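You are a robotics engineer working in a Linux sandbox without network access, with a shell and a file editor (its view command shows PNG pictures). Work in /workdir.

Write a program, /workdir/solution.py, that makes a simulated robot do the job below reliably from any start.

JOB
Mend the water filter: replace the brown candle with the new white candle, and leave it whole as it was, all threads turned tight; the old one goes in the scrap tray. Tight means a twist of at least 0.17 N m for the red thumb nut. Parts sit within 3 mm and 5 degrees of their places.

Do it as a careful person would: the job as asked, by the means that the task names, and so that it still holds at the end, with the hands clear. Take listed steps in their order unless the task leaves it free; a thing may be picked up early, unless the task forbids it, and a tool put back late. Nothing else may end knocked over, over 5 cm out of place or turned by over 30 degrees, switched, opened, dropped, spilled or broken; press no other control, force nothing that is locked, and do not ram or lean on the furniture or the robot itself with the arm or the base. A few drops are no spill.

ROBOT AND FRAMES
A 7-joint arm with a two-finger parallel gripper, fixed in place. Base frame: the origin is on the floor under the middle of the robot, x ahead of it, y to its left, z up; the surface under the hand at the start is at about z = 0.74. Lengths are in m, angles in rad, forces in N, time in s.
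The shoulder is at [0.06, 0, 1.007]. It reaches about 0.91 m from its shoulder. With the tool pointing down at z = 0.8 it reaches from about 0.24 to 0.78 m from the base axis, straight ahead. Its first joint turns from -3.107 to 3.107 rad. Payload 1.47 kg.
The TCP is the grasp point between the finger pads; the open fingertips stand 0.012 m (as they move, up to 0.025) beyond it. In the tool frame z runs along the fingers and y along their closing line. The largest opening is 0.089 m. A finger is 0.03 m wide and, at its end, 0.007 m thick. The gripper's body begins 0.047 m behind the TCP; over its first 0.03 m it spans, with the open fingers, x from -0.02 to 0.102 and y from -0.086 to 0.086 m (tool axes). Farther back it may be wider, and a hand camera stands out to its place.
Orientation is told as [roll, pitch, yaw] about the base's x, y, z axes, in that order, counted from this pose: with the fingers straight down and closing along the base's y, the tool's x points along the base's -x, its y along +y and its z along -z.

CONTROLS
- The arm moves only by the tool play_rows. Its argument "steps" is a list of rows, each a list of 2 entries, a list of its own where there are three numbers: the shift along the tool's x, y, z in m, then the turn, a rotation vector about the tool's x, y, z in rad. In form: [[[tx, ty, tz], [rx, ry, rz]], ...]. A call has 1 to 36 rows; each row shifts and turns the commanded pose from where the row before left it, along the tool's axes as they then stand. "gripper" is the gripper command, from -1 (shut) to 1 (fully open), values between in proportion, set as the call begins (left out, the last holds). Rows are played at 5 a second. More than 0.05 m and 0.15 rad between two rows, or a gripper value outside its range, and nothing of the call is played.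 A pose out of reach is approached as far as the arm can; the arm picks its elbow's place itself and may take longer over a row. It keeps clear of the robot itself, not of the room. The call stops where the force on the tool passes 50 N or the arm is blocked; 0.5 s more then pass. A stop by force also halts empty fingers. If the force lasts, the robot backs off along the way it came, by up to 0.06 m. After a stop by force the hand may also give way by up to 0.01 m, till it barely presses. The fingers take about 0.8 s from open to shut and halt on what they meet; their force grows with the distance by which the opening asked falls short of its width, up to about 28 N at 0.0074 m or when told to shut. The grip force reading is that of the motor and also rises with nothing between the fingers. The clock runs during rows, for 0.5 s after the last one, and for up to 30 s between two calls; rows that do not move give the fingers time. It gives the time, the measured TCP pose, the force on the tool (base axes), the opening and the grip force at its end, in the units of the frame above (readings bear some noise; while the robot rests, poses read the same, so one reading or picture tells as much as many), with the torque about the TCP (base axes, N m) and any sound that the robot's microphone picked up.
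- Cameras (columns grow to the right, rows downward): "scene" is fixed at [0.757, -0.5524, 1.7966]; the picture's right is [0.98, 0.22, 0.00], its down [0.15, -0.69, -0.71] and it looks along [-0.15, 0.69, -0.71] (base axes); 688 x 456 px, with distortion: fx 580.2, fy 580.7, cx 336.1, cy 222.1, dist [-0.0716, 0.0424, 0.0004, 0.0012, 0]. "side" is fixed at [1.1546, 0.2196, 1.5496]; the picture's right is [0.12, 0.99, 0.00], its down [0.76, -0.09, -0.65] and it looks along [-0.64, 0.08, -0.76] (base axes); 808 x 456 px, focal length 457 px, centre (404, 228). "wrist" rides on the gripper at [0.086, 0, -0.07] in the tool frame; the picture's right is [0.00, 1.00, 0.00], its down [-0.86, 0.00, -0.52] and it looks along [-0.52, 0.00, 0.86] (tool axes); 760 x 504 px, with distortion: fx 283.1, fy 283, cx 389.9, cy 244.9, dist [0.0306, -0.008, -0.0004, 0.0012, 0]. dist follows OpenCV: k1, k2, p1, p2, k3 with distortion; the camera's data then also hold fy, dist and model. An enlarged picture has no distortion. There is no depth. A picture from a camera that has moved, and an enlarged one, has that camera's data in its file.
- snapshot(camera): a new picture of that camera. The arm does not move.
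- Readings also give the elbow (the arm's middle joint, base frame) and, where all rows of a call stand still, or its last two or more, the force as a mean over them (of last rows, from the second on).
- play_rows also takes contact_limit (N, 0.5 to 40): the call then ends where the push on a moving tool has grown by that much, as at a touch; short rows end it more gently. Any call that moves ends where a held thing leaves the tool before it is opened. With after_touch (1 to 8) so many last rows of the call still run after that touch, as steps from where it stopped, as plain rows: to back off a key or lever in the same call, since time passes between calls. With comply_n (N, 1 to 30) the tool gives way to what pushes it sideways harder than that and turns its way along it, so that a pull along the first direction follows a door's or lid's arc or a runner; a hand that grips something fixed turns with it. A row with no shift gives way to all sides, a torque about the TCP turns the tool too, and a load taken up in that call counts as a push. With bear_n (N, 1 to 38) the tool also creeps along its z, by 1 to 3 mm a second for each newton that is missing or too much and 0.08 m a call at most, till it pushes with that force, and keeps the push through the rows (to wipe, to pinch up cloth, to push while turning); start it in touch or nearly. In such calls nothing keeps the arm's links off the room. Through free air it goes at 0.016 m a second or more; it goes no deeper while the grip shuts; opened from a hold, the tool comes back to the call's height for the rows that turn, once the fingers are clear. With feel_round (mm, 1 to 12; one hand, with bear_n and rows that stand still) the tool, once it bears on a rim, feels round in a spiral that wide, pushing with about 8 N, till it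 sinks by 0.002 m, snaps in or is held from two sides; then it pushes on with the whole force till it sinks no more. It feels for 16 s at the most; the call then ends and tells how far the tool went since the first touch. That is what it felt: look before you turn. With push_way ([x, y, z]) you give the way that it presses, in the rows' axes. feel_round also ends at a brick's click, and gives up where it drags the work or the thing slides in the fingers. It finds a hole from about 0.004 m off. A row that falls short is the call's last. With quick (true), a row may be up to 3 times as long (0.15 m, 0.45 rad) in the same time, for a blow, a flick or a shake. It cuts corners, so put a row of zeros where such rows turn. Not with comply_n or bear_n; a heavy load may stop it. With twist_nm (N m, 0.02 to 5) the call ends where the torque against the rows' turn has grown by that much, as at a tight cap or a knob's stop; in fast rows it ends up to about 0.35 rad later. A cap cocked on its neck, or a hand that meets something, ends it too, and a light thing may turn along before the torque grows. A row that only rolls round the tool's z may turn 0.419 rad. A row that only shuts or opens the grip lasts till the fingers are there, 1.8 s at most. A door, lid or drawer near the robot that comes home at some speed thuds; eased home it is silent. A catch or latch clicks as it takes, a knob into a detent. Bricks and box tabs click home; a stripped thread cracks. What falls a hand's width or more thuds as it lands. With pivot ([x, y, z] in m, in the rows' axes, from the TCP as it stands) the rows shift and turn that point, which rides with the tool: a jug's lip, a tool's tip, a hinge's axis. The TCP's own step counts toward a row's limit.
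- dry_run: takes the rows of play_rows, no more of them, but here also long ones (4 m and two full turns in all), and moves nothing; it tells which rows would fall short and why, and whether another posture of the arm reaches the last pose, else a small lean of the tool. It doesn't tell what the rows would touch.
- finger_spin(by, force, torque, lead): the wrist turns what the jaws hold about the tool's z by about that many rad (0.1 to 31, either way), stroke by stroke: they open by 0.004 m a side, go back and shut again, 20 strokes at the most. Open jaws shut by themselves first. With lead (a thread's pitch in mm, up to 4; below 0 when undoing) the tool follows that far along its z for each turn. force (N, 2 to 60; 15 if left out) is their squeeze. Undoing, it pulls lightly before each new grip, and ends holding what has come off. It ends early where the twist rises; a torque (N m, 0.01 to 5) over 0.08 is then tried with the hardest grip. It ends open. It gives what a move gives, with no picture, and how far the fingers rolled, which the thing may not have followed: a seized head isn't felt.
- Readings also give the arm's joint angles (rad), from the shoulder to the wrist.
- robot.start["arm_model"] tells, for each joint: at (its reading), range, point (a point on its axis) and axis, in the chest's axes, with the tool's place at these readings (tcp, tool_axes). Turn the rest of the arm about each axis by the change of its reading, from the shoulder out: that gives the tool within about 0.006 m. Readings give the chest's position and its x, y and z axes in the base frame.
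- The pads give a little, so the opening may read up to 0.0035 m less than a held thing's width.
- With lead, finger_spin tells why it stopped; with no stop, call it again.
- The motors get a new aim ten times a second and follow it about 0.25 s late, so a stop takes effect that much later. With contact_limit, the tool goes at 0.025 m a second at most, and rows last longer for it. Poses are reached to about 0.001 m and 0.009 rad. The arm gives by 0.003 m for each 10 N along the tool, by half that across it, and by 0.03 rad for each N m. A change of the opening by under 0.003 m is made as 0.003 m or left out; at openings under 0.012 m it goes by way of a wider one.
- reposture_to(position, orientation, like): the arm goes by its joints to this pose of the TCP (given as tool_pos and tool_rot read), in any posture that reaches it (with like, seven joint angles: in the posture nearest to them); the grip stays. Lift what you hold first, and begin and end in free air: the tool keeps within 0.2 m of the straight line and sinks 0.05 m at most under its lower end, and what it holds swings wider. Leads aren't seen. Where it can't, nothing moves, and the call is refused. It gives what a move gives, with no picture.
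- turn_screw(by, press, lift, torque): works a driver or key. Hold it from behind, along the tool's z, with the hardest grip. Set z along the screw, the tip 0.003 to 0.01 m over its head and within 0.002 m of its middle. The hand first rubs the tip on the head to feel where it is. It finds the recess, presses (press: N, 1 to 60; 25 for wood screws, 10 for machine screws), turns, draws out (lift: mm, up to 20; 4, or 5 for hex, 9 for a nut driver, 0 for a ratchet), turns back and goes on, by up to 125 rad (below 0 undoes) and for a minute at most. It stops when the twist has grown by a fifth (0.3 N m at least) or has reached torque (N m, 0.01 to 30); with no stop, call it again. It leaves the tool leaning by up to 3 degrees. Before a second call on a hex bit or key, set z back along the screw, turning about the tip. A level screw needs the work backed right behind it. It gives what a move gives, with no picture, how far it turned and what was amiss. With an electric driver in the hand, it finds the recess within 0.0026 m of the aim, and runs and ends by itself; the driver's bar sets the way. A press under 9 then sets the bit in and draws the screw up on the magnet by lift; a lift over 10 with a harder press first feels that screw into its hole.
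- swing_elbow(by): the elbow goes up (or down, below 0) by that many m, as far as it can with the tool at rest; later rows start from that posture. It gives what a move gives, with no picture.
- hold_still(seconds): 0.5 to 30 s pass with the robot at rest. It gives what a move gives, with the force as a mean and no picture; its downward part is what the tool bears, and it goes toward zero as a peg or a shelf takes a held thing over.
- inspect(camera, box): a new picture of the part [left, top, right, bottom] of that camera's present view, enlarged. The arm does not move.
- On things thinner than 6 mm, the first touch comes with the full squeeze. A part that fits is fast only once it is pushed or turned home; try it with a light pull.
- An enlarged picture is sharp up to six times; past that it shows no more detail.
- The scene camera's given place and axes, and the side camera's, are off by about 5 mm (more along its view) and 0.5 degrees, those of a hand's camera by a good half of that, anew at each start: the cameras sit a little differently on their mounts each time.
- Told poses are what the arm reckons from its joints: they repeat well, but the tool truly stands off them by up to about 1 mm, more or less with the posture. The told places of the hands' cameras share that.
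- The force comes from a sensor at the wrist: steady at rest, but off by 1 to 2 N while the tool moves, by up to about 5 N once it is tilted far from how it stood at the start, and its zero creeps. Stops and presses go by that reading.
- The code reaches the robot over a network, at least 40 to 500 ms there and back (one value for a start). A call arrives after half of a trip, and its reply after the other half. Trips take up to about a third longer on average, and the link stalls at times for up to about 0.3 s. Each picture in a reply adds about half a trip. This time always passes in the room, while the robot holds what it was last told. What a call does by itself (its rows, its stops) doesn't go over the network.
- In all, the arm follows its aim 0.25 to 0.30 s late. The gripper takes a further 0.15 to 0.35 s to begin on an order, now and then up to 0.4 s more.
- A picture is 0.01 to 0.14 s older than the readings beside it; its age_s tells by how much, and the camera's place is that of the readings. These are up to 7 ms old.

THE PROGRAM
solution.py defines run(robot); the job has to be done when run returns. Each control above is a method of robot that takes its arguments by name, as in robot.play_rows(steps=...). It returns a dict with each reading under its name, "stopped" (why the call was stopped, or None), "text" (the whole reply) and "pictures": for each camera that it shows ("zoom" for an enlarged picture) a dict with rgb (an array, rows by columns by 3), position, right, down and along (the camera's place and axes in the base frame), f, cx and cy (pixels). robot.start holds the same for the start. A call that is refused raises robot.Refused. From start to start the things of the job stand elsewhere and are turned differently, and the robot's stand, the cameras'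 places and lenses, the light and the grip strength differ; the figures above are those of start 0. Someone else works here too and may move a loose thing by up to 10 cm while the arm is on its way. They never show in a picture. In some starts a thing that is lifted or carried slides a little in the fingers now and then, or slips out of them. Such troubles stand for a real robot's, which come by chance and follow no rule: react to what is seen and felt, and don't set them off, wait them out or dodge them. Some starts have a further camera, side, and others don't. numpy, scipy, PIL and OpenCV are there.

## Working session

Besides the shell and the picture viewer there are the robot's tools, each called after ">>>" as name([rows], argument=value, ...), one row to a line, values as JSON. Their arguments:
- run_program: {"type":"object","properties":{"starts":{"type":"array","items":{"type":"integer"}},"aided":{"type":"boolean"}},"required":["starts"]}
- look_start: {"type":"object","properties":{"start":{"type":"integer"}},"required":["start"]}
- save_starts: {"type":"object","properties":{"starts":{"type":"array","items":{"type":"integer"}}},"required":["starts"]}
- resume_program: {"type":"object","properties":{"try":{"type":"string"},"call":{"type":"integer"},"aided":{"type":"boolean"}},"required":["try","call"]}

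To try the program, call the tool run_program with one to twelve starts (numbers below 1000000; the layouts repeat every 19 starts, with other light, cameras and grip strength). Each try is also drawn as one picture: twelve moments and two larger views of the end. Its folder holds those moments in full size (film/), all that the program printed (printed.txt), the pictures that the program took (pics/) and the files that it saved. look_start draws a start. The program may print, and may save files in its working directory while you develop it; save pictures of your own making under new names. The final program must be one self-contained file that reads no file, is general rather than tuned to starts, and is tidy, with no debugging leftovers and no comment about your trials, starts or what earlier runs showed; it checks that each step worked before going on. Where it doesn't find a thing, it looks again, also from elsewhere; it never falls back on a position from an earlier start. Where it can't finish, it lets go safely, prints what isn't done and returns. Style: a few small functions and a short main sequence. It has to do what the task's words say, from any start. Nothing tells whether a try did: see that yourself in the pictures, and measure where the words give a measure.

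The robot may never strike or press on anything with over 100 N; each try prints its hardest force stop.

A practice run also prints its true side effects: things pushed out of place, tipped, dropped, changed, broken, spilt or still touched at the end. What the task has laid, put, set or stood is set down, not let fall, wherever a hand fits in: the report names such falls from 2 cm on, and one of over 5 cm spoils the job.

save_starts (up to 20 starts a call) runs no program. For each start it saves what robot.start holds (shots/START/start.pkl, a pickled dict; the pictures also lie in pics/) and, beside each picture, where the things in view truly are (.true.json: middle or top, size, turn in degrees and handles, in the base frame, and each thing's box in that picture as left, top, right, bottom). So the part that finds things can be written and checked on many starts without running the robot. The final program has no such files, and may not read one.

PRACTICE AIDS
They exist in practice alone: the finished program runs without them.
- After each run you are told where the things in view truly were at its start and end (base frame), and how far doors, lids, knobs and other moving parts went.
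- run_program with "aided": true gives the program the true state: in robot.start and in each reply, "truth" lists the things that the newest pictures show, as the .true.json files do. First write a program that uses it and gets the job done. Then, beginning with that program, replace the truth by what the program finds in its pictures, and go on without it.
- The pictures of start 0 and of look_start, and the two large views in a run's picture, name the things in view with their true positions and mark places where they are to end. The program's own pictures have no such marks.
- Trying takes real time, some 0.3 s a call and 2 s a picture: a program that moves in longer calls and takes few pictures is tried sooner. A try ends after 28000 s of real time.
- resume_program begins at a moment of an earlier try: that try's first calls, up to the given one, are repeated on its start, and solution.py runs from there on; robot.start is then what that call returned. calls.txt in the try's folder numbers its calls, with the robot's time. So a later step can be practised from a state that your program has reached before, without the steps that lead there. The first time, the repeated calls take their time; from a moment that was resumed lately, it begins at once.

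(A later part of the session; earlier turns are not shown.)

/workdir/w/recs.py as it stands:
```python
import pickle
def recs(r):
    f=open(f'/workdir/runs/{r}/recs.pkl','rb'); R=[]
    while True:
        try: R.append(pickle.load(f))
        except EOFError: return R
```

```bash
cd /workdir && cat src/e_job.py
```

```text
# ---------------------------------------------------------------- looking and travelling

HIGH = 1.06                     # above all that stands on the table
CRUISE = TABLE + FILTER_TOP + 0.017


class Scout:
    """Carries the hand about and keeps the bench up to date."""

    def __init__(self, robot):
        self.robot, self.arm, self.bench = robot, Arm(robot), Bench()
        self.lens = View(robot.start['pictures']['wrist'], (1, 1, 1))
        self.perch = inv(self.arm.pose) @ self.lens.camera
        self.gains, self.mount = None, np.eye(4)
        self.held, self.grip = None, None

    def hang(self):
        """How far the hand, with what it holds, can reach below the TCP."""
        load = apply(self.grip, corners(SHAPES[self.held])) if self.held else np.zeros((1, 3))
        return max(0.03, norm(load, axis=1).max())

    def above(self, pose, level=CRUISE):
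        return within_reach(moved(pose, max(0, level + self.hang() - pose[2, 3]) * UP))

    def aloof(self, pose):
        """A pose near this one where the hand can turn without meeting anything tall."""
        headroom, start = self.bench.headroom(), pose[:3, 3]
        return drawn_in(pose, lambda pose: pose[2, 3] > HIGH or under(headroom, pose[:3, 3])[0] > 0.11
                        or norm(pose[:3, 3] - start) > 0.15)

    def travel(self, goal, level=CRUISE):
        """Go up, across and down to the goal, clear of the filter."""
        up, over = self.above(self.arm.pose, level), self.above(goal, level)
        for pose in (up, self.aloof(up), self.aloof(over), over):
            if norm(pose - self.arm.pose) > 0.01:
                self.arm.go(pose, 0.03 if self.held else 0.04)
        if norm(goal - over) > 0.003 and self.arm.touch(goal, 0.01, 6):
            raise Mishap('the hand met something on its way down')

    def home_yaw(self, point):
        """The yaw at which the fingers close across the filter's bar."""
        yaw = heading(self.bench.poses['base'][:, 0])
        return yaw if wrist_turn(frame(point, yaw)) < 2.8 else yaw + np.pi

    def hover(self, point, yaw=None, level=CRUISE):
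        yaw = self.home_yaw(point) if yaw is None else yaw
        yaw = mid_yaw(point) + np.clip(wrap(yaw - mid_yaw(point)), -2.8, 2.8)
        self.travel(self.aloof(self.above(frame(point, yaw), level)), level)

    def picture(self, points=None, load=True):
        """A view from the wrist camera, enlarged round the points if there are any."""
        hand = self.arm.pose
        if points is None:
            picture = self.robot.snapshot(camera='wrist')['pictures']['wrist']
        else:
            size = self.lens.size
            pixels = np.clip(self.lens.project(points, hand @ self.perch @ self.mount)[0], 0, size)
            half = size / 2 * np.clip((np.ptp(pixels, axis=0) / size).max() + 0.12, 0.2, 0.99)
            centre = np.clip((pixels.min(0) + pixels.max(0)) / 2, half, size - 1 - half)
            box = [int(edge) for edge in (*(centre - half), *(centre + half))]
            picture = self.robot.inspect(camera='wrist', box=box)['pictures']['zoom']
        if self.gains is None:
            self.gains = grey_gains(picture['rgb'])
        ahead = [(solid, hand) for solid in hand_shape(self.arm.reading['opening'])[:3]]
        if self.held and load:
            ahead += [(solid, hand @ self.grip) for solid in SHAPES[self.held]]
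        return View(picture, self.gains, self.mount, ahead)

    def close_up(self, name, pose):
        return self.picture(apply(pose, corners(traced(self.bench.solids(name)))))

    def overviews(self, point):
        """Views from high up: round the point, then round the filter, then over the whole table."""
        base = self.bench.poses['base']
        places = [point] + [apply(base, (x, -0.1, 0)) for x in (-0.2, 0.2)] * bool(base[2, 3] > 0)
        places += [SHOULDER + 0.45 * np.array([np.cos(a), np.sin(a), 0]) for a in (0.5, -0.3, 1.2)]
        for place, flip in product(places, (0, np.pi)):
            self.hover(place, self.home_yaw(place) + flip, HIGH)
            view = self.picture()
            self.bench.chart(view)
            yield view

    def glance(self, name):
        """Look from where the hand is whether a thing is still about where it was, and note its pose."""
        bench, pose = self.bench, self.bench.poses[name]
        on_base = name in bench.riders('base')
        slack = (0.0003, 0.0003, 0.005, 0, 0, 0.005) if on_base else FLAT
        score, pose, _ = fit([self.close_up(name, pose)], bench.solids(name), pose, slack, bench.others(name))
        if score > 0.5:
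            bench.put(name, pose)
        return score > 0.5

    def search(self, name, point):
        """Find a thing that is not where it was: from high up, then close by from two sides."""
        for view in self.overviews(point):
            score, pose = self.bench.locate(name, [view])
            if score > 0.3:
                near, views = self.bench.middle(name, pose), []
                for turn in (-1, 1):
                    self.hover(near, mid_yaw(near) + turn)
                    views.append(self.close_up(name, pose))
                score, pose = self.bench.locate(name, views, near)
                if score > 0.5:
                    return self.bench.put(name, pose)
        raise Stuck(f'the {name} is nowhere to be seen')

    def find(self, name):
        """Make sure where a thing is."""
        if name in self.bench.riders('base'):
            self.find('base')
        elif name in self.bench.poses:
            self.hover(self.bench.middle(name))
        if name not in self.bench.poses or not self.glance(name):
            self.search(name, self.bench.middle(name) if name in self.bench.poses else self.arm.pose[:3, 3])

    def calibrate(self, pose):
        """Look at the filter from four sides, which tells both its pose and how the camera is mounted."""
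        views = []
        for turn in (2.3, 0.8, -0.8, -2.3):
            self.hover(pose[:3, 3], mid_yaw(pose[:3, 3]) + turn)
            views.append(self.close_up('base', pose))
        score, pose, mount = fit(views, self.bench.solids('base'), pose, (0.01, 0.01, 0.0005, 0, 0, 0.1),
                                 mount_slack=(0.003,) * 3 + (0.006,) * 3)
        if score > 0.6:
            self.mount = mount
            self.bench.put('base', pose)
        return score > 0.6

    def survey(self):
        """Find the filter, the new candle and the tray, and chart the table round them."""
        bench = self.bench
        bench.poses = {'base': frame(-UP)}
        bench.poses.update({name: bench.seat(name) for name in PARTS if name != 'white candle'})
        scene = self.robot.start['pictures']['scene']
        score, pose = bench.locate('base', [View(scene, grey_gains(scene['rgb']))])
        if score > 0.3:
            bench.put('base', pose)
        point = apply(pose, (0, -0.08, 0)) if score > 0.3 else self.arm.pose[:3, 3]
        self.arm.unwind(within_reach(frame((*point[:2], HIGH + 0.03), self.home_yaw(point))))
        for view in self.overviews(point):
            score, pose = bench.locate('base', [view])
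            if score > 0.55 and self.calibrate(pose):
                break
        else:
            raise Stuck('the filter is nowhere to be seen')
        views = list(islice(self.overviews(apply(bench.poses['base'], (0, -0.08, 0))), 2))
        for name in ('tray', 'white candle'):
            score, pose = max((bench.locate(name, [view]) for view in views), key=lambda result: result[0])
            if score > 0.3:
                bench.put(name, pose)
            self.find(name)


# ---------------------------------------------------------------- handling the parts

YAWS = np.arange(24) * np.pi / 12
STANDOFF = 0.055
SWING = 2.6                     # half a stroke of the wrist
TIGHT = 0.27                    # N m


def backed(pose, distance):
    return moved(pose, distance * pose[:3, 2])


class Fitter(Scout):
    """Takes the parts off and puts them on."""

    def __init__(self, robot):
        super().__init__(robot)
        self.tight = set()

    def choose(self, name, options):
        """Of (penalty, hand pose) pairs, the reachable pose with the least penalty and crowding."""
        crowding = self.bench.crowding(name, PARTS[name].width + 0.02)
        ranked = [(penalty + crowding(pose) + 0.001 * abs(wrap(angles(pose)[0] - self.home_yaw(pose[:3, 3]))), pose)
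                  for penalty, pose in options if wrist_turn(pose) < 2.85 and not overreach(moved(pose, 0.04 * UP))]
        for _, pose in sorted(ranked, key=lambda option: option[0])[:40]:
            if self.arm.can_reach(pose):
                return pose
        raise Stuck(f'the arm does not reach where the {name} is or has to go')

    def grasp(self, name, yaw, pitch=0.0):
        """The hand's pose that holds a part, with the fingertips clear of what it rests on."""
        part, pose = PARTS[name], self.bench.poses[name]
        hand = backed(frame(apply(pose, part.hold[int(tilt(pose) > 0.7)] * UP), yaw, pitch), part.depth)
        sunk = lowest(pose, part.solids) + 0.0005 - lowest(hand, hand_shape(part.width))
        return backed(hand, max(sunk, 0) / np.cos(pitch))

    def grasps(self, name):
        """Ways to take a part. A fallen one is taken leaning toward its top, to be tipped upright."""
        pose = self.bench.poses[name]
        lean = -0.35 if name in NUTS else -0.5
        if tilt(pose) > 2.5:
            ways = [(0, yaw, lean) for yaw in YAWS]
        elif tilt(pose) > 0.3:
            yaw = heading(-pose[:3, 2])
            ways = [(0, yaw, lean * min(tilt(pose), 1)), (0.02, yaw, 0), (0.03, yaw + np.pi, 0)]
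        else:
            yaws = heading(pose[:3, 0]) + YAWS[::12] if name == 'housing' else self.home_yaw(pose[:3, 3]) + YAWS
            ways = [(0.1 * pitch, yaw, pitch) for yaw in yaws for pitch in (0, 0.25)]
        return [(penalty, self.grasp(name, yaw, pitch)) for penalty, yaw, pitch in ways]

    def reach_for(self, name, yaw, pitch):
        """Bring the open fingers round a part, after a last look at it."""
        self.arm.open(PARTS[name].width + 0.02)
        self.travel(within_reach(backed(self.grasp(name, yaw, pitch), STANDOFF)))
        before = self.bench.poses[name]
        if not self.glance(name) or norm(self.bench.poses[name][:3, 3] - before[:3, 3]) > 0.015:
            raise Mishap('it is no longer where it was')
        goal = self.grasp(name, yaw, pitch)
        self.arm.go(within_reach(backed(goal, STANDOFF - 0.005)), exact=True)
        if self.arm.touch(goal):
            raise Mishap('the fingers met something on their way')
        self.arm.go(goal, exact=True)

    def regrips(self, name, way):
        """Grip a nut again and again, with the wrist wound back to turn it off (way 1) or on (-1)."""
        arm, yaw = self.arm, mid_yaw(self.bench.seat(name)[:3, 3]) - way * SWING
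        self.reach_for(name, yaw, 0)
        for _ in range(16):
            arm.shut(PARTS[name].width)
            yield
            arm.open(PARTS[name].width + 0.01)
            arm.spin(yaw - angles(arm.pose)[0])
            arm.go(self.grasp(name, yaw))
        raise Mishap('it turns without coming to an end')

    def stroke(self, name, way, **limit):
        """Turn the gripped nut through the wrist's range, following its thread; true if it ran freely."""
        height = self.bench.above_seat(name)
        rise = np.clip(height + way * 2 * SWING * LEAD, 0, THREAD) - height
        self.bench.poses[name] = moved(self.bench.seat(name), (height + rise) * UP)
        return self.arm.spin(way * 2 * SWING, rise, **limit)

    def unscrew(self, name):
        """Turn a nut till a light pull lifts it off its stud; gives the hand's pose before that pull."""
        for _ in self.regrips(name, 1):
            self.stroke(name, 1)
            if self.bench.above_seat(name) > THREAD - 0.0002:
                hand = self.arm.pose
                if not self.arm.touch(moved(hand, 0.012 * UP), 0.002, 5):
                    return hand
                self.arm.go(hand)

    def twist_home(self, zero):
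        """Turn the gripped nut on in small steps; true once it holds the twist that makes it tight."""
        for _ in range(30):
            self.arm.spin(-0.08)
            if self.arm.twist() - zero > TIGHT:
                return True
        return False

    def screw_down(self, name):
        running, zero = True, self.arm.twist()
        for _ in self.regrips(name, -1):
            if running:
                running = self.stroke(name, -1, twist_nm=0.1)
            elif self.twist_home(zero):
                break
        self.arm.open(PARTS[name].width + 0.02)
        self.arm.go(backed(self.arm.pose, STANDOFF), 0.02)
        self.tight.add(name)

    def pick(self, name):
        bench, arm = self.bench, self.arm
        if name in NUTS and name in bench.riders('base'):
            hand = self.unscrew(name)
        else:
            self.reach_for(name, *angles(self.choose(name, self.grasps(name)))[:2])
            arm.shut(PARTS[name].width)
            hand = arm.pose
        self.held, self.grip = name, inv(hand) @ bench.poses.pop(name)
        self.grip[1, 3] -= apply(self.grip, PARTS[name].hold[0] * UP)[1]
        arm.go(self.above(moved(hand, 0.02 * UP)), 0.012)

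    def check_grip(self):
        """See how the held part sits in the fingers now."""
        hand, solids = self.arm.pose, SHAPES[self.held]
        view = self.picture(apply(hand @ self.grip, corners(solids)), load=False)
        guesses = [hand @ frame(-drop * UP, pitch=swing) @ self.grip for drop in (0, 0.012, 0.028) for swing in (0, -0.25, 0.25)]
        score, pose = best_fit([view], solids, guesses, (0.002, 0.001, 0.005, 0.005, 0.1, 0.03),
                               self.bench.others(), hand)
        if score > 0.35:
            self.grip = inv(hand) @ pose

    def righting(self):
        """The hand's pitch that stands the held part up or, if that is too much, lays it level."""
        needed = wrap(-np.arctan2(self.grip[0, 2], self.grip[2, 2]))
        pitch = next(angle for angle in wrap(needed + np.array([0, -1, 1, 2]) * np.pi / 2) if -0.5 < angle < 1.3)
        return min(pitch, 1.08)

    def release(self):
        name, self.held = self.held, None
        self.bench.poses[name] = settled(self.arm.pose @ self.grip, SHAPES[name])
        self.arm.open(PARTS[name].width + 0.02)
        self.arm.go(within_reach(backed(self.arm.pose, STANDOFF)), 0.02)

    def set_down(self, spots, pitches):
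        """Lower the held part by touch on the best of the spots, and let go."""
        name, options = self.held, []
        fingers = hand_shape(PARTS[name].width)
        for yaw, pitch in product(self.home_yaw(spots[0]) + YAWS[::2], pitches):
            turn = frame(yaw=yaw, pitch=pitch)
            foot = apply(turn @ self.grip, middle(SHAPES[name]))
            foot[2] = min(lowest(turn @ self.grip, SHAPES[name]), lowest(turn, fingers) + 0.001)
            options += [(0.2 * norm(spot - spots[0]) + 0.2 * abs(pitch - pitches[0]), moved(turn, spot - foot))
                        for spot in spots]
        goal = self.choose(name, options)
        self.travel(moved(goal, 0.035 * UP))
        self.arm.touch(moved(goal, 0.008 * UP))
        self.arm.touch(moved(goal, -min(0.005, lowest(goal, fingers) - spots[0][2]) * UP), 0.002, 3)
        if self.arm.pose[2, 3] > goal[2, 3] + 0.012:
            raise Mishap('it met something above the place where it was to stand')
        self.release()

    def park(self):
        """Set the held part on a bare spot of the table, as upright as the hand can turn it."""
        for _ in range(3):
            spots = self.bench.free_spots(self.held)
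            self.hover(spots[0] if spots else apply(self.bench.poses['base'], (-0.25, -0.1, 0)))
            self.bench.chart(self.picture())
            if spots and under(self.bench.room(), spots[0])[0] > PARTS[self.held].room - 0.01:
                self.check_grip()
                return self.set_down(self.bench.free_spots(self.held) or spots, [self.righting()])
        raise Stuck('there is no bare spot on the table')

    def scrap(self):
        self.find('tray')
        self.check_grip()
        spot = self.bench.poses['tray'][:3, 3] + 0.004 * UP
        level = min(wrap(-np.arctan2(self.grip[0, 2], self.grip[2, 2]) + np.arange(4) * np.pi / 2), key=abs)
        self.set_down([spot, spot + 0.012 * inward(spot)], level + np.arange(8) * 0.09)

    def seating(self):
        """The hand's pose that puts the held part in its place on the base."""
        seat, pitch = self.bench.seat(self.held), self.righting()
        yaw = self.home_yaw(seat[:3, 3])
        if self.held == 'housing':
            yaw -= wrap(heading((frame(pitch=pitch) @ self.grip)[:3, 0]), np.pi)
        turn = frame(yaw=yaw, pitch=pitch)
        return moved(turn, seat[:3, 3] - (turn @ self.grip)[:3, 3])

    def press_home(self, goal):
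        """Lower the held part to the goal, feeling for the way where it lands on a rim; true if it got there."""
        self.arm.touch(moved(goal, -0.004 * UP), 0.002, 5)
        for _ in range(3):
            if self.arm.pose[2, 3] > goal[2, 3] + 0.0035:
                self.arm.play([STILL] * 30, bear_n=8, feel_round=4)
        return self.arm.pose[2, 3] < goal[2, 3] + 0.0035

    def mount_part(self):
        """Put the held part on its peg or studs; if it won't go on, park it to take it afresh."""
        name, arm = self.held, self.arm
        rest = THREAD * (name in NUTS) * UP
        for _ in range(3):
            self.find('base')
            self.check_grip()
            if tilt(self.grip) > 0.25:
                break
            goal = self.seating()
            self.travel(moved(goal, (PARTS[name].entry + 0.006) * UP))
            if self.press_home(moved(goal, rest)):
                self.release()
                self.bench.poses[name] = moved(self.bench.seat(name), rest)
                return
            arm.go(self.above(arm.pose), 0.012)
        self.park()

    def back_off(self):
        """After a mishap: leave whatever the fingers are at, and note a part that got away."""
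        if self.held and not self.arm.still_holds():
            name, self.held = self.held, None
            below, seat = frame((*self.arm.pose[:2, 3], TABLE), angles(self.arm.pose)[0]), self.bench.seat(name)
            back = norm((below - seat)[:2, 3]) < 0.01
            self.bench.poses[name] = moved(seat, THREAD * (name in NUTS) * UP) if back else below
        if not self.held:
            self.arm.open(max(self.arm.reading['opening'] + 0.012, 0.04))
        self.arm.go(self.above(self.arm.pose), 0.012)

    def until(self, name, done, action):
        """Look at a part and act on it, again and again, till it is seen to be done."""
        for _ in range(10):
            try:
                if not self.held:
                    self.find(name)
                    if done():
                        return
                action()
            except Mishap as mishap:
                print(f'The {name}: {mishap}. Trying again.')
                self.back_off()
        raise Stuck(f'the {name} would not go to its place')

    def bring(self, name, done, deliver):
        def action():
            if not self.held:
                self.pick(name)
            deliver()
        self.until(name, done, action)

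    def set_aside(self, name):
        def stands_clear():
            pose = self.bench.poses[name]
            return tilt(pose) < 0.2 and not self.bench.over('base', pose[:3, 3], (0.11, 0.09))
        self.bring(name, stands_clear, self.park)

    def throw_out(self, name):
        def in_tray():
            point = self.bench.middle(name)
            return self.bench.over('tray', point, (0.04, 0.045)) and point[2] < TABLE + 0.05
        self.bring(name, in_tray, self.scrap)

    def put_on(self, name):
        def on_its_seat():
            return self.bench.above_seat(name) < 0.003 + THREAD * (name in NUTS)
        self.bring(name, on_its_seat, lambda: self.park() if tilt(self.grip) > 0.25 else self.mount_part())

    def tighten(self, name):
        self.until(name, lambda: name in self.tight and self.bench.above_seat(name) < 0.0015,
                   partial(self.screw_down, name))

    def finish(self):
        """Take the hand away, and look over the filter once more."""
        self.find('base')
        self.hover(apply(self.bench.poses['base'], (0, -0.12, 0)), level=HIGH)

    def give_up(self):
        """Set down what is held, and take the hand away."""
        def lower_here():
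            self.arm.touch(moved(self.arm.pose, (TABLE + 0.025 - self.arm.pose[2, 3]) * UP))
            self.release()
        for step in (self.back_off, self.park, lower_here, self.back_off):
            with suppress(Mishap, Stuck, self.robot.Refused):
                if self.held or step == self.back_off:
                    step()


def run(robot):
    fitter = Fitter(robot)
    steps = [('find the parts', fitter.survey),
             *((f'take off the {name}', partial(fitter.set_aside, name)) for name in (*NUTS, 'housing')),
             ('put the brown candle in the tray', partial(fitter.throw_out, 'brown candle')),
             *((f'put on the {name}', partial(fitter.put_on, name)) for name in ('white candle', 'housing', *NUTS)),
             *((f'tighten the {name}', partial(fitter.tighten, name)) for name in NUTS),
             ('check the filter', fitter.finish)]
    for k, (title, step) in enumerate(steps):
        try:
            step()
        except (Mishap, Stuck, robot.Refused) as trouble:
            print(f'Stopped: {trouble}. Not done: {", ".join(title for title, _ in steps[k:])}.')
            return fitter.give_up()
    print('The filter is mended.')
```

```bash
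cd /workdir && cat src/z_debug.py w/build.sh w/sub.py w/dev.py w/state.py; ls; ls runs 2>/dev/null | tail -30
```

```text
# ================= DEBUG
import time as _time, functools as _ft
from PIL import Image as _Image
_S = {'job': None, 'n': 0, 'depth': 0, 'truth': {}}
def _clock(): return _S['job'].arm.reading['clock'] if _S['job'] else 0
def _log(*a):
    with open('log.txt', 'a') as f: print('%6.1f' % _clock(), ' ' * _S['depth'], *a, file=f)
_print = print
def print(*a, **k):
    if 'file' not in k: _log('PRINT', *a); a = ('%.0f' % _clock(), *a)
    _print(*a, **k)
def _p(pose): return None if pose is None else '(%.4f %.4f %.4f y%.2f t%.2f)' % (*pose[:3, 3], heading(pose[:3, 0]), tilt(pose))
def _draw(v, solids, pose, others=()):
    im = np.clip(v.rgb, 0, 255).astype(np.uint8).copy()
    for pts, n, goal, found in v.matches(solids, pose, others, 0.0015):
        for (u, w), f in zip(v.project(apply(pose, pts))[0], found):
            cv2.circle(im, (int(round(u)), int(round(w))), 1, (0, 255, 0) if f else (255, 0, 255), -1)
    return im
def _save(tag, views, solids, pose, others=()):
    _S['n'] += 1
    _Image.fromarray(np.hstack([_draw(v, solids, pose, others) for v in views])).save('d%03d_%s.jpg' % (_S['n'], tag.replace(' ', '_')), quality=80)
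    return 'd%03d' % _S['n']
def _name(solids):
    return '+'.join(s.colour for s in solids[:2]) + ('+%d' % len(solids) if len(solids) > 3 else '')
_fit, _best = fit, best_fit
def fit(views, solids, pose, slack, others=(), axes=np.eye(4), mount_slack=(0,) * 6, reaches=FINE):
    r = _fit(views, solids, pose, slack, others, axes, mount_slack, reaches)
    if reaches is FINE:
        _log('fit', _name(solids), '%.2f' % r[0], _p(r[1]), 'd', ((r[1] - pose)[:3, 3] * 1000).round(1), _save(_name(solids), views[:2], solids, r[1], others),
             *(['mount', (r[2][:3, 3] * 1000).round(1)] if mount_slack[0] else []))
    return r
def best_fit(views, solids, guesses, slack, others=(), axes=np.eye(4)):
    t = _time.process_time(); r = _best(views, solids, guesses, slack, others, axes)
    _log('best', _name(solids), len(guesses), '%.1fs %.2f' % (_time.process_time() - t, r[0]), _p(None if r[1] is None else inv(axes) @ r[1]), _save(_name(solids), views, solids, r[1], others) if r[1] is not None else '')
    return r
def _trace(cls, name):
    f = getattr(cls, name)
    def g(self, *a, **k):
        _log(name, *[x for x in a if isinstance(x, str)], _p(self.grip) if name in ('release', 'park', 'mount_part', 'scrap') else ''); _S['depth'] += 1
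        try: return f(self, *a, **k)
        finally: _S['depth'] -= 1
    setattr(cls, name, g)
for _n in 'survey search set_aside throw_out put_on tighten pick park scrap mount_part release back_off finish give_up'.split(): _trace(Fitter, _n)
_init = Fitter.__init__
class _Spy:
    def __init__(s, r): s._r = r
    def __getattr__(s, k):
        f = getattr(s._r, k)
        if k not in ('snapshot', 'inspect'): return f
        def g(**a):
            r = f(**a); _S['truth'] = r.get('truth') or []; return r
        return g
def _i(self, robot): _init(self, _Spy(robot)); _S['job'] = self
def _true(name, pose):
    key = {'left nut': 'red thumb nut', 'right nut': 'red thumb nut', 'housing': 'filter housing', 'base': 'filter base', 'tray': 'scrap tray'}.get(name, name)
    c = apply(pose, (0, 0, corners(SHAPES[name])[:, 2].max() / 2))
    if name == 'base': c = apply(pose, (0, -0.0085, 0.074))
    T = sorted((t for t in _S['truth'] if t['name'] == key), key=lambda t: norm(np.array(t.get('centre', t.get('top'))) - c))
    if T: _log('   true', name, ((c - T[0].get('centre', T[0].get('top'))) * 1000).round(1), 'tilt', T[0].get('tilt'), round(np.degrees(tilt(pose))))
_put = Bench.put
def _pu(self, name, pose): _put(self, name, pose); _true(name, pose)
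Bench.put = _pu
_cg = Fitter.check_grip
def _c(self): _cg(self); _true(self.held, self.arm.pose @ self.grip)
Fitter.check_grip = _c
Fitter.__init__ = _i
_play = Arm.play
def _pl(self, rows, **o):
    try: return _play(self, rows, **o)
    finally:
        r = self.reading
        if r['stopped'] or 'bear_n' in o or 'twist_nm' in o or abs(rows[0][1][2]) > 0.04 and self.width and not any(rows[0][0][:2]):
            if 'bear_n' in o: _log('  TEXT', ' '.join(l for l in r['text'].split('\n') if 'feel' in l or 'felt' in l or 'touch' in l)[:300])
            _log('.', len(rows), *o.values(), r['tool_pos'], 'j7', r['joint angles'][-1], 'F', r['contact_force'], 'T', r['wrist_torque'][2], 'o', r['opening'], r['gripper_force'], (r['stopped'] or '')[:50])
Arm.play = _pl
def _tw(self):
    a = [self.robot.hold_still(seconds=0.5)['wrist_torque'][2] for _ in range(3)]; _log('  twist', a); return np.mean(a)
Arm.twist = _tw
# ---- state dumps
import pickle as _pk, zlib as _zl, sys as _sys, base64 as _b64
_S.update(calls=0, pics=0)
def _ga(s, k):
    f = getattr(s._r, k)
    if k in ('start', 'Refused'): return f
    def g(**a):
        _S['calls'] += 1
        r = f(**a)
        if k in ('snapshot', 'inspect'): _S['truth'] = r.get('truth') or []; _S['pics'] += 1
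        return r
    return g
_Spy.__getattr__ = _ga
def _state(j):
    return dict(poses=dict(j.bench.poses), ground=_zl.compress(j.bench.ground.tobytes()), gains=j.gains, mount=j.mount, held=j.held, grip=j.grip,
                tight=set(j.tight), width=j.arm.width, perch=j.perch, reading={k: v for k, v in j.arm.reading.items() if k not in ('pictures', 'truth', 'arm_model')}, calls=_S['calls'])
def _dump(**rec):
    with open('recs.pkl', 'ab') as f: _pk.dump(rec, f)
_picture = Scout.picture
def _pic(self, points=None, load=True):
    st = _state(self); v = _picture(self, points, load)
    fr = _sys._getframe(1); chain = []
    while fr and len(chain) < 8: chain.append((fr.f_code.co_name, fr.f_locals.get('name') if isinstance(fr.f_locals.get('name'), str) else None)); fr = fr.f_back
    _dump(kind='pic', pic=_S['pics'], chain=chain, state=st, truth=_S['truth'], n=_S['n'] + 1)
    return v
Scout.picture = _pic
def _mark(name):
    f = getattr(Fitter, name)
    def g(self, *a):
        _dump(kind='step', step=(name, *a), state=_state(self)); _log('CALL', _S['calls']); return f(self, *a)
    setattr(Fitter, name, g)
for _n in 'set_aside throw_out put_on tighten finish'.split(): _mark(_n)
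def _restore(j, st):
    j.bench.poses = dict(st['poses']); j.bench.ground = np.frombuffer(_zl.decompress(st['ground']), np.uint8).reshape(GRID.shape[:2]).copy()
    j.gains, j.mount, j.held, j.grip, j.tight, j.arm.width = st['gains'], st['mount'], st['held'], st['grip'], set(st['tight']), st['width']
#!/bin/bash
cd /workdir; cat src/[a-y]_*.py > solution.py
for f in "$@"; do cat src/$f.py >> solution.py; done
python3 -c "import ast;ast.parse(open('solution.py').read())" && wc -l solution.py
def sub(f, a, b, n=1):
    f={'A':'a_shapes','B':'b_sight','C':'c_arm','D':'d_bench','E':'e_job','Z':'z_debug'}.get(f,f); f='/workdir/src/%s.py'%f
    s=open(f).read(); assert s.count(a)>=1, (f,a)
    if n==1: assert s.count(a)==1, (f,a,s.count(a))
    open(f,'w').write(s.replace(a,b))
import sys, json, glob, numpy as np, cv2, time
from PIL import Image
sys.path.insert(0,'/workdir/w')
from mont import mont
for _f in sorted(glob.glob('/workdir/src/[a-y]_*.py')): exec(compile(open(_f).read(),_f,'exec'))
def load(f):
    f=f.replace('.png','')
    p=json.load(open(f+'.json')); p={k:(np.array(v) if isinstance(v,list) else v) for k,v in p.items()}; p['rgb']=np.array(Image.open(f+'.png').convert('RGB')); return p
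def autogain(p):
    a=p['rgb'].reshape(-1,3).astype(float)+1
    m=(a.min(1)>100)&(a.max(1)/a.min(1)<1.4); l=np.log(a[m,0]/a[m,2]); t=np.percentile(l,25); k=abs(l-t)<0.03
    c=np.median(a[m][k],0); return c[1]/c
CAM=np.eye(4); CAM[:3,:3]=np.array([[0,1,0],[-0.8565,0,-0.5161],[-0.5161,0,0.8565]]).T; CAM[:3,3]=[0.086,0,-0.07]
def toolof(v): return v.camera@inv(CAM)
def truth(s):
    T={}
    for c in ('wrist','side','scene'):
        try: L=json.load(open(f'/workdir/shots/{s}/pics/000_{c}.true.json'))['things']
        except Exception: continue
        for t in L: T[t['name']]=t
    return T
def draw(v,items,up=1,others=()):
    im=np.clip(v.rgb,0,255).astype(np.uint8).copy()
    if up!=1: im=cv2.resize(im,None,fx=up,fy=up,interpolation=cv2.INTER_CUBIC)
    for s,pose in list(items)+v.hand:
        pts,n=v.outline(s,pose,120); P=apply(pose,pts)
        seen=v.sight(P,[(a,b) for a,b in list(items)+list(others) if not (a is s and b is pose)])[0] if (s,id(pose)) not in [(a,id(b)) for a,b in v.hand] else np.ones(len(P),bool)
        for (u,w),k in zip((v.project(P)[0]+0.5)*up-0.5,seen):
            if k and 0<=u<im.shape[1]-1 and 0<=w<im.shape[0]-1: im[int(round(w)),int(round(u))]=(0,255,0) if s.colour in v.maps else (255,0,255); im[int(round(w)),int(round(u))+1 if u<im.shape[1]-2 else 0]=(0,255,0) if s.colour in v.maps else (255,0,255)
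    return im
def maps_img(v):
    m=v.maps; col={'red':(255,0,0),'brown':(170,90,0),'brass':(255,255,0),'blue':(0,80,255),'white':(255,255,255),'black':(0,120,0),'table':(90,90,90)}
    return np.clip(sum(m[k][...,None]*np.array(c) for k,c in col.items()),0,255).astype(np.uint8)
def pics(r,kind): return sorted(glob.glob(f'/workdir/runs/{r}/pics/*_{kind}.png'))
exec(open('/workdir/w/recs.py').read())
import zlib
def bench_of(st):
    b=Bench(); b.poses=dict(st['poses']); b.ground=np.frombuffer(zlib.decompress(st['ground']),np.uint8).reshape(GRID.shape[:2]).copy(); return b
def ground_img(b,extra=None):
    im=np.array([(0,0,0),(170,170,170),(200,150,60),(40,60,140)],np.uint8)[b.ground]
    im[b.heights()>TABLE+0.001]=(220,40,40)
    if extra is not None: im[extra]=(0,200,0)
    return np.ascontiguousarray(im.transpose(1,0,2)[::-1,::-1])
def picfiles(r): return sorted(f for f in glob.glob(f'/workdir/runs/{r}/pics/*.png') if not f.split('/')[-1].startswith('000'))
def view_of(r,rec,load_held=True):
    st=rec['state']; p=load(picfiles(r)[rec['pic']-1]); hand=frame(st['reading']['tool_pos'],*st['reading']['tool_rot'][::-1])
    ahead=[(s,hand) for s in hand_shape(st['reading']['opening'])[:3]]
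    if st['held'] and load_held: ahead+=[(s,hand@st['grip']) for s in SHAPES[st['held']]]
    return View(p,st['gains'] if st['gains'] is not None else grey_gains(p['rgb']),st['mount'],ahead)
# usage: state.py run calls  -> src/z_state.py
import sys,pickle,base64
exec(open('/workdir/w/recs.py').read())
R=recs(sys.argv[1]); c=int(sys.argv[2])
r=[r for r in R if r['state']['calls']==c and r['kind']=='step'] or [r for r in R if r['state']['calls']==c]
r=r[0]; print(r.get('step'),r.get('chain'))
open('/workdir/src/z_state.py','w').write('''
_STATE = _pk.loads(_b64.b64decode(%r))
def _resumed(robot):
    class R:
        def __getattr__(s, k): return getattr(robot, k)
    r = R(); r.start = dict(robot.start); r.start['pictures'] = robot.snapshot(camera='wrist')['pictures']
    f = Fitter(r); _restore(f, _STATE); _S['calls'] = _STATE['calls'] + 1; _S['pics'] = 1
    return f
''' % base64.b64encode(pickle.dumps(r['state'])).decode())
pics
runs
shots
solution.py
src
start0
w
006_start7
007_start7
008_start1
008_start14
008_start5
008_start9
009_start1
009_start14
010_start0
010_start1
010_start14
010_start2
010_start3
010_start6
011_start0
011_start14
011_start6
012_start10
012_start11
012_start12
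012_start13
012_start15
012_start16
012_start17
012_start4
012_start5
012_start7
012_start8
012_start9
013_start16
```

View /workdir/start0/pics/000_scene.png

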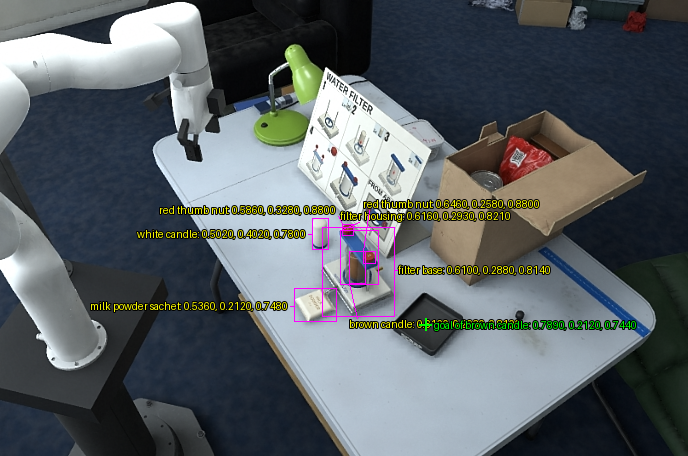

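```bash
cd /workdir && cat src/z_exp2.py; ls runs/013_start16; cat runs/013_start16/printed.txt | head -150; cat w/recs.py
```

```text
def _ang(f, tag):
    f.robot.inspect(camera='wrist', box=[250, 150, 510, 322]) if 0 else f.robot.snapshot(camera='scene')
    T = _S['truth']; b = [t for t in T if t['name'] == 'filter base']; N = sorted([t for t in T if 'thumb nut' in t['name']], key=lambda t: -t['centre'][1])
    h = [t for t in T if t['name'] == 'filter housing']
    _log('ANG', tag, [t['yaw'] for t in b], [(round((n['yaw'] - b[0]['yaw']) % 360) if b else n['yaw'], n['centre'][2]) for n in N], [(t['centre'][2], t['tilt']) for t in h])
def _to(f, name, yaw=None):
    arm = f.arm; yaw = mid_yaw(f.bench.seat(name)[:3, 3]) + 1.8
    g = f.grasp(name, yaw); arm.go(moved(arm.pose, (0.93 - arm.pose[2, 3]) * UP)); arm.go(moved(g, (0.93 - g[2, 3]) * UP)); arm.go(g, 0.01, exact=True); arm.shut(0.024)
def run(robot):
    f = _resumed(robot); arm = f.arm; _ang(f, 'start')
    for name in NUTS:
        for k, _ in enumerate(f.regrips(name, -1)):
            f.stroke(name, -1)
            if k == 6: break
        arm.open(0.044); arm.go(backed(arm.pose, 0.04)); _ang(f, name)
    for k in range(7):
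        for name in NUTS:
            _to(f, name); T = []
            for j in range(4):
                _play(arm, [[[0, 0, 0], [0, 0, 0.15]]]); T.append(arm.reading['wrist_torque'][2])
            arm.open(0.044); _ang(f, f'{name} {T}')
    for name in NUTS * 2:
        _to(f, name); y = angles(arm.pose)[0]; arm.spin(-2, pace=0.2, twist_nm=0.3); d = angles(arm.pose)[0] - y
        arm.open(0.044); _ang(f, f'{name} brisk {d:.2f}')
    for name in NUTS:
        _to(f, name); arm.open(0.034); r = arm.reading = robot.finger_spin(by=3, force=60, torque=0.3, lead=1)
        _ang(f, f'{name} finger_spin {r.get("fingers rolled")} {r["stopped"]}'); arm.open(0.044)
    for name in NUTS:
        for k in range(3):
            _to(f, name); T = []
            for j in range(5):
                _play(arm, [[[0, 0, 0], [0, 0, -0.1]]]); T.append(arm.reading['wrist_torque'][2])
            arm.open(0.044); _ang(f, f'{name} undo {T}')
calls.txt
d001_red+brass.jpg
d002_red+brass.jpg
film
film.png
log.txt
pics
printed.txt
recs.pkl
solution.py
import pickle
def recs(r):
    f=open(f'/workdir/runs/{r}/recs.pkl','rb'); R=[]
    while True:
        try: R.append(pickle.load(f))
        except EOFError: return R
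```

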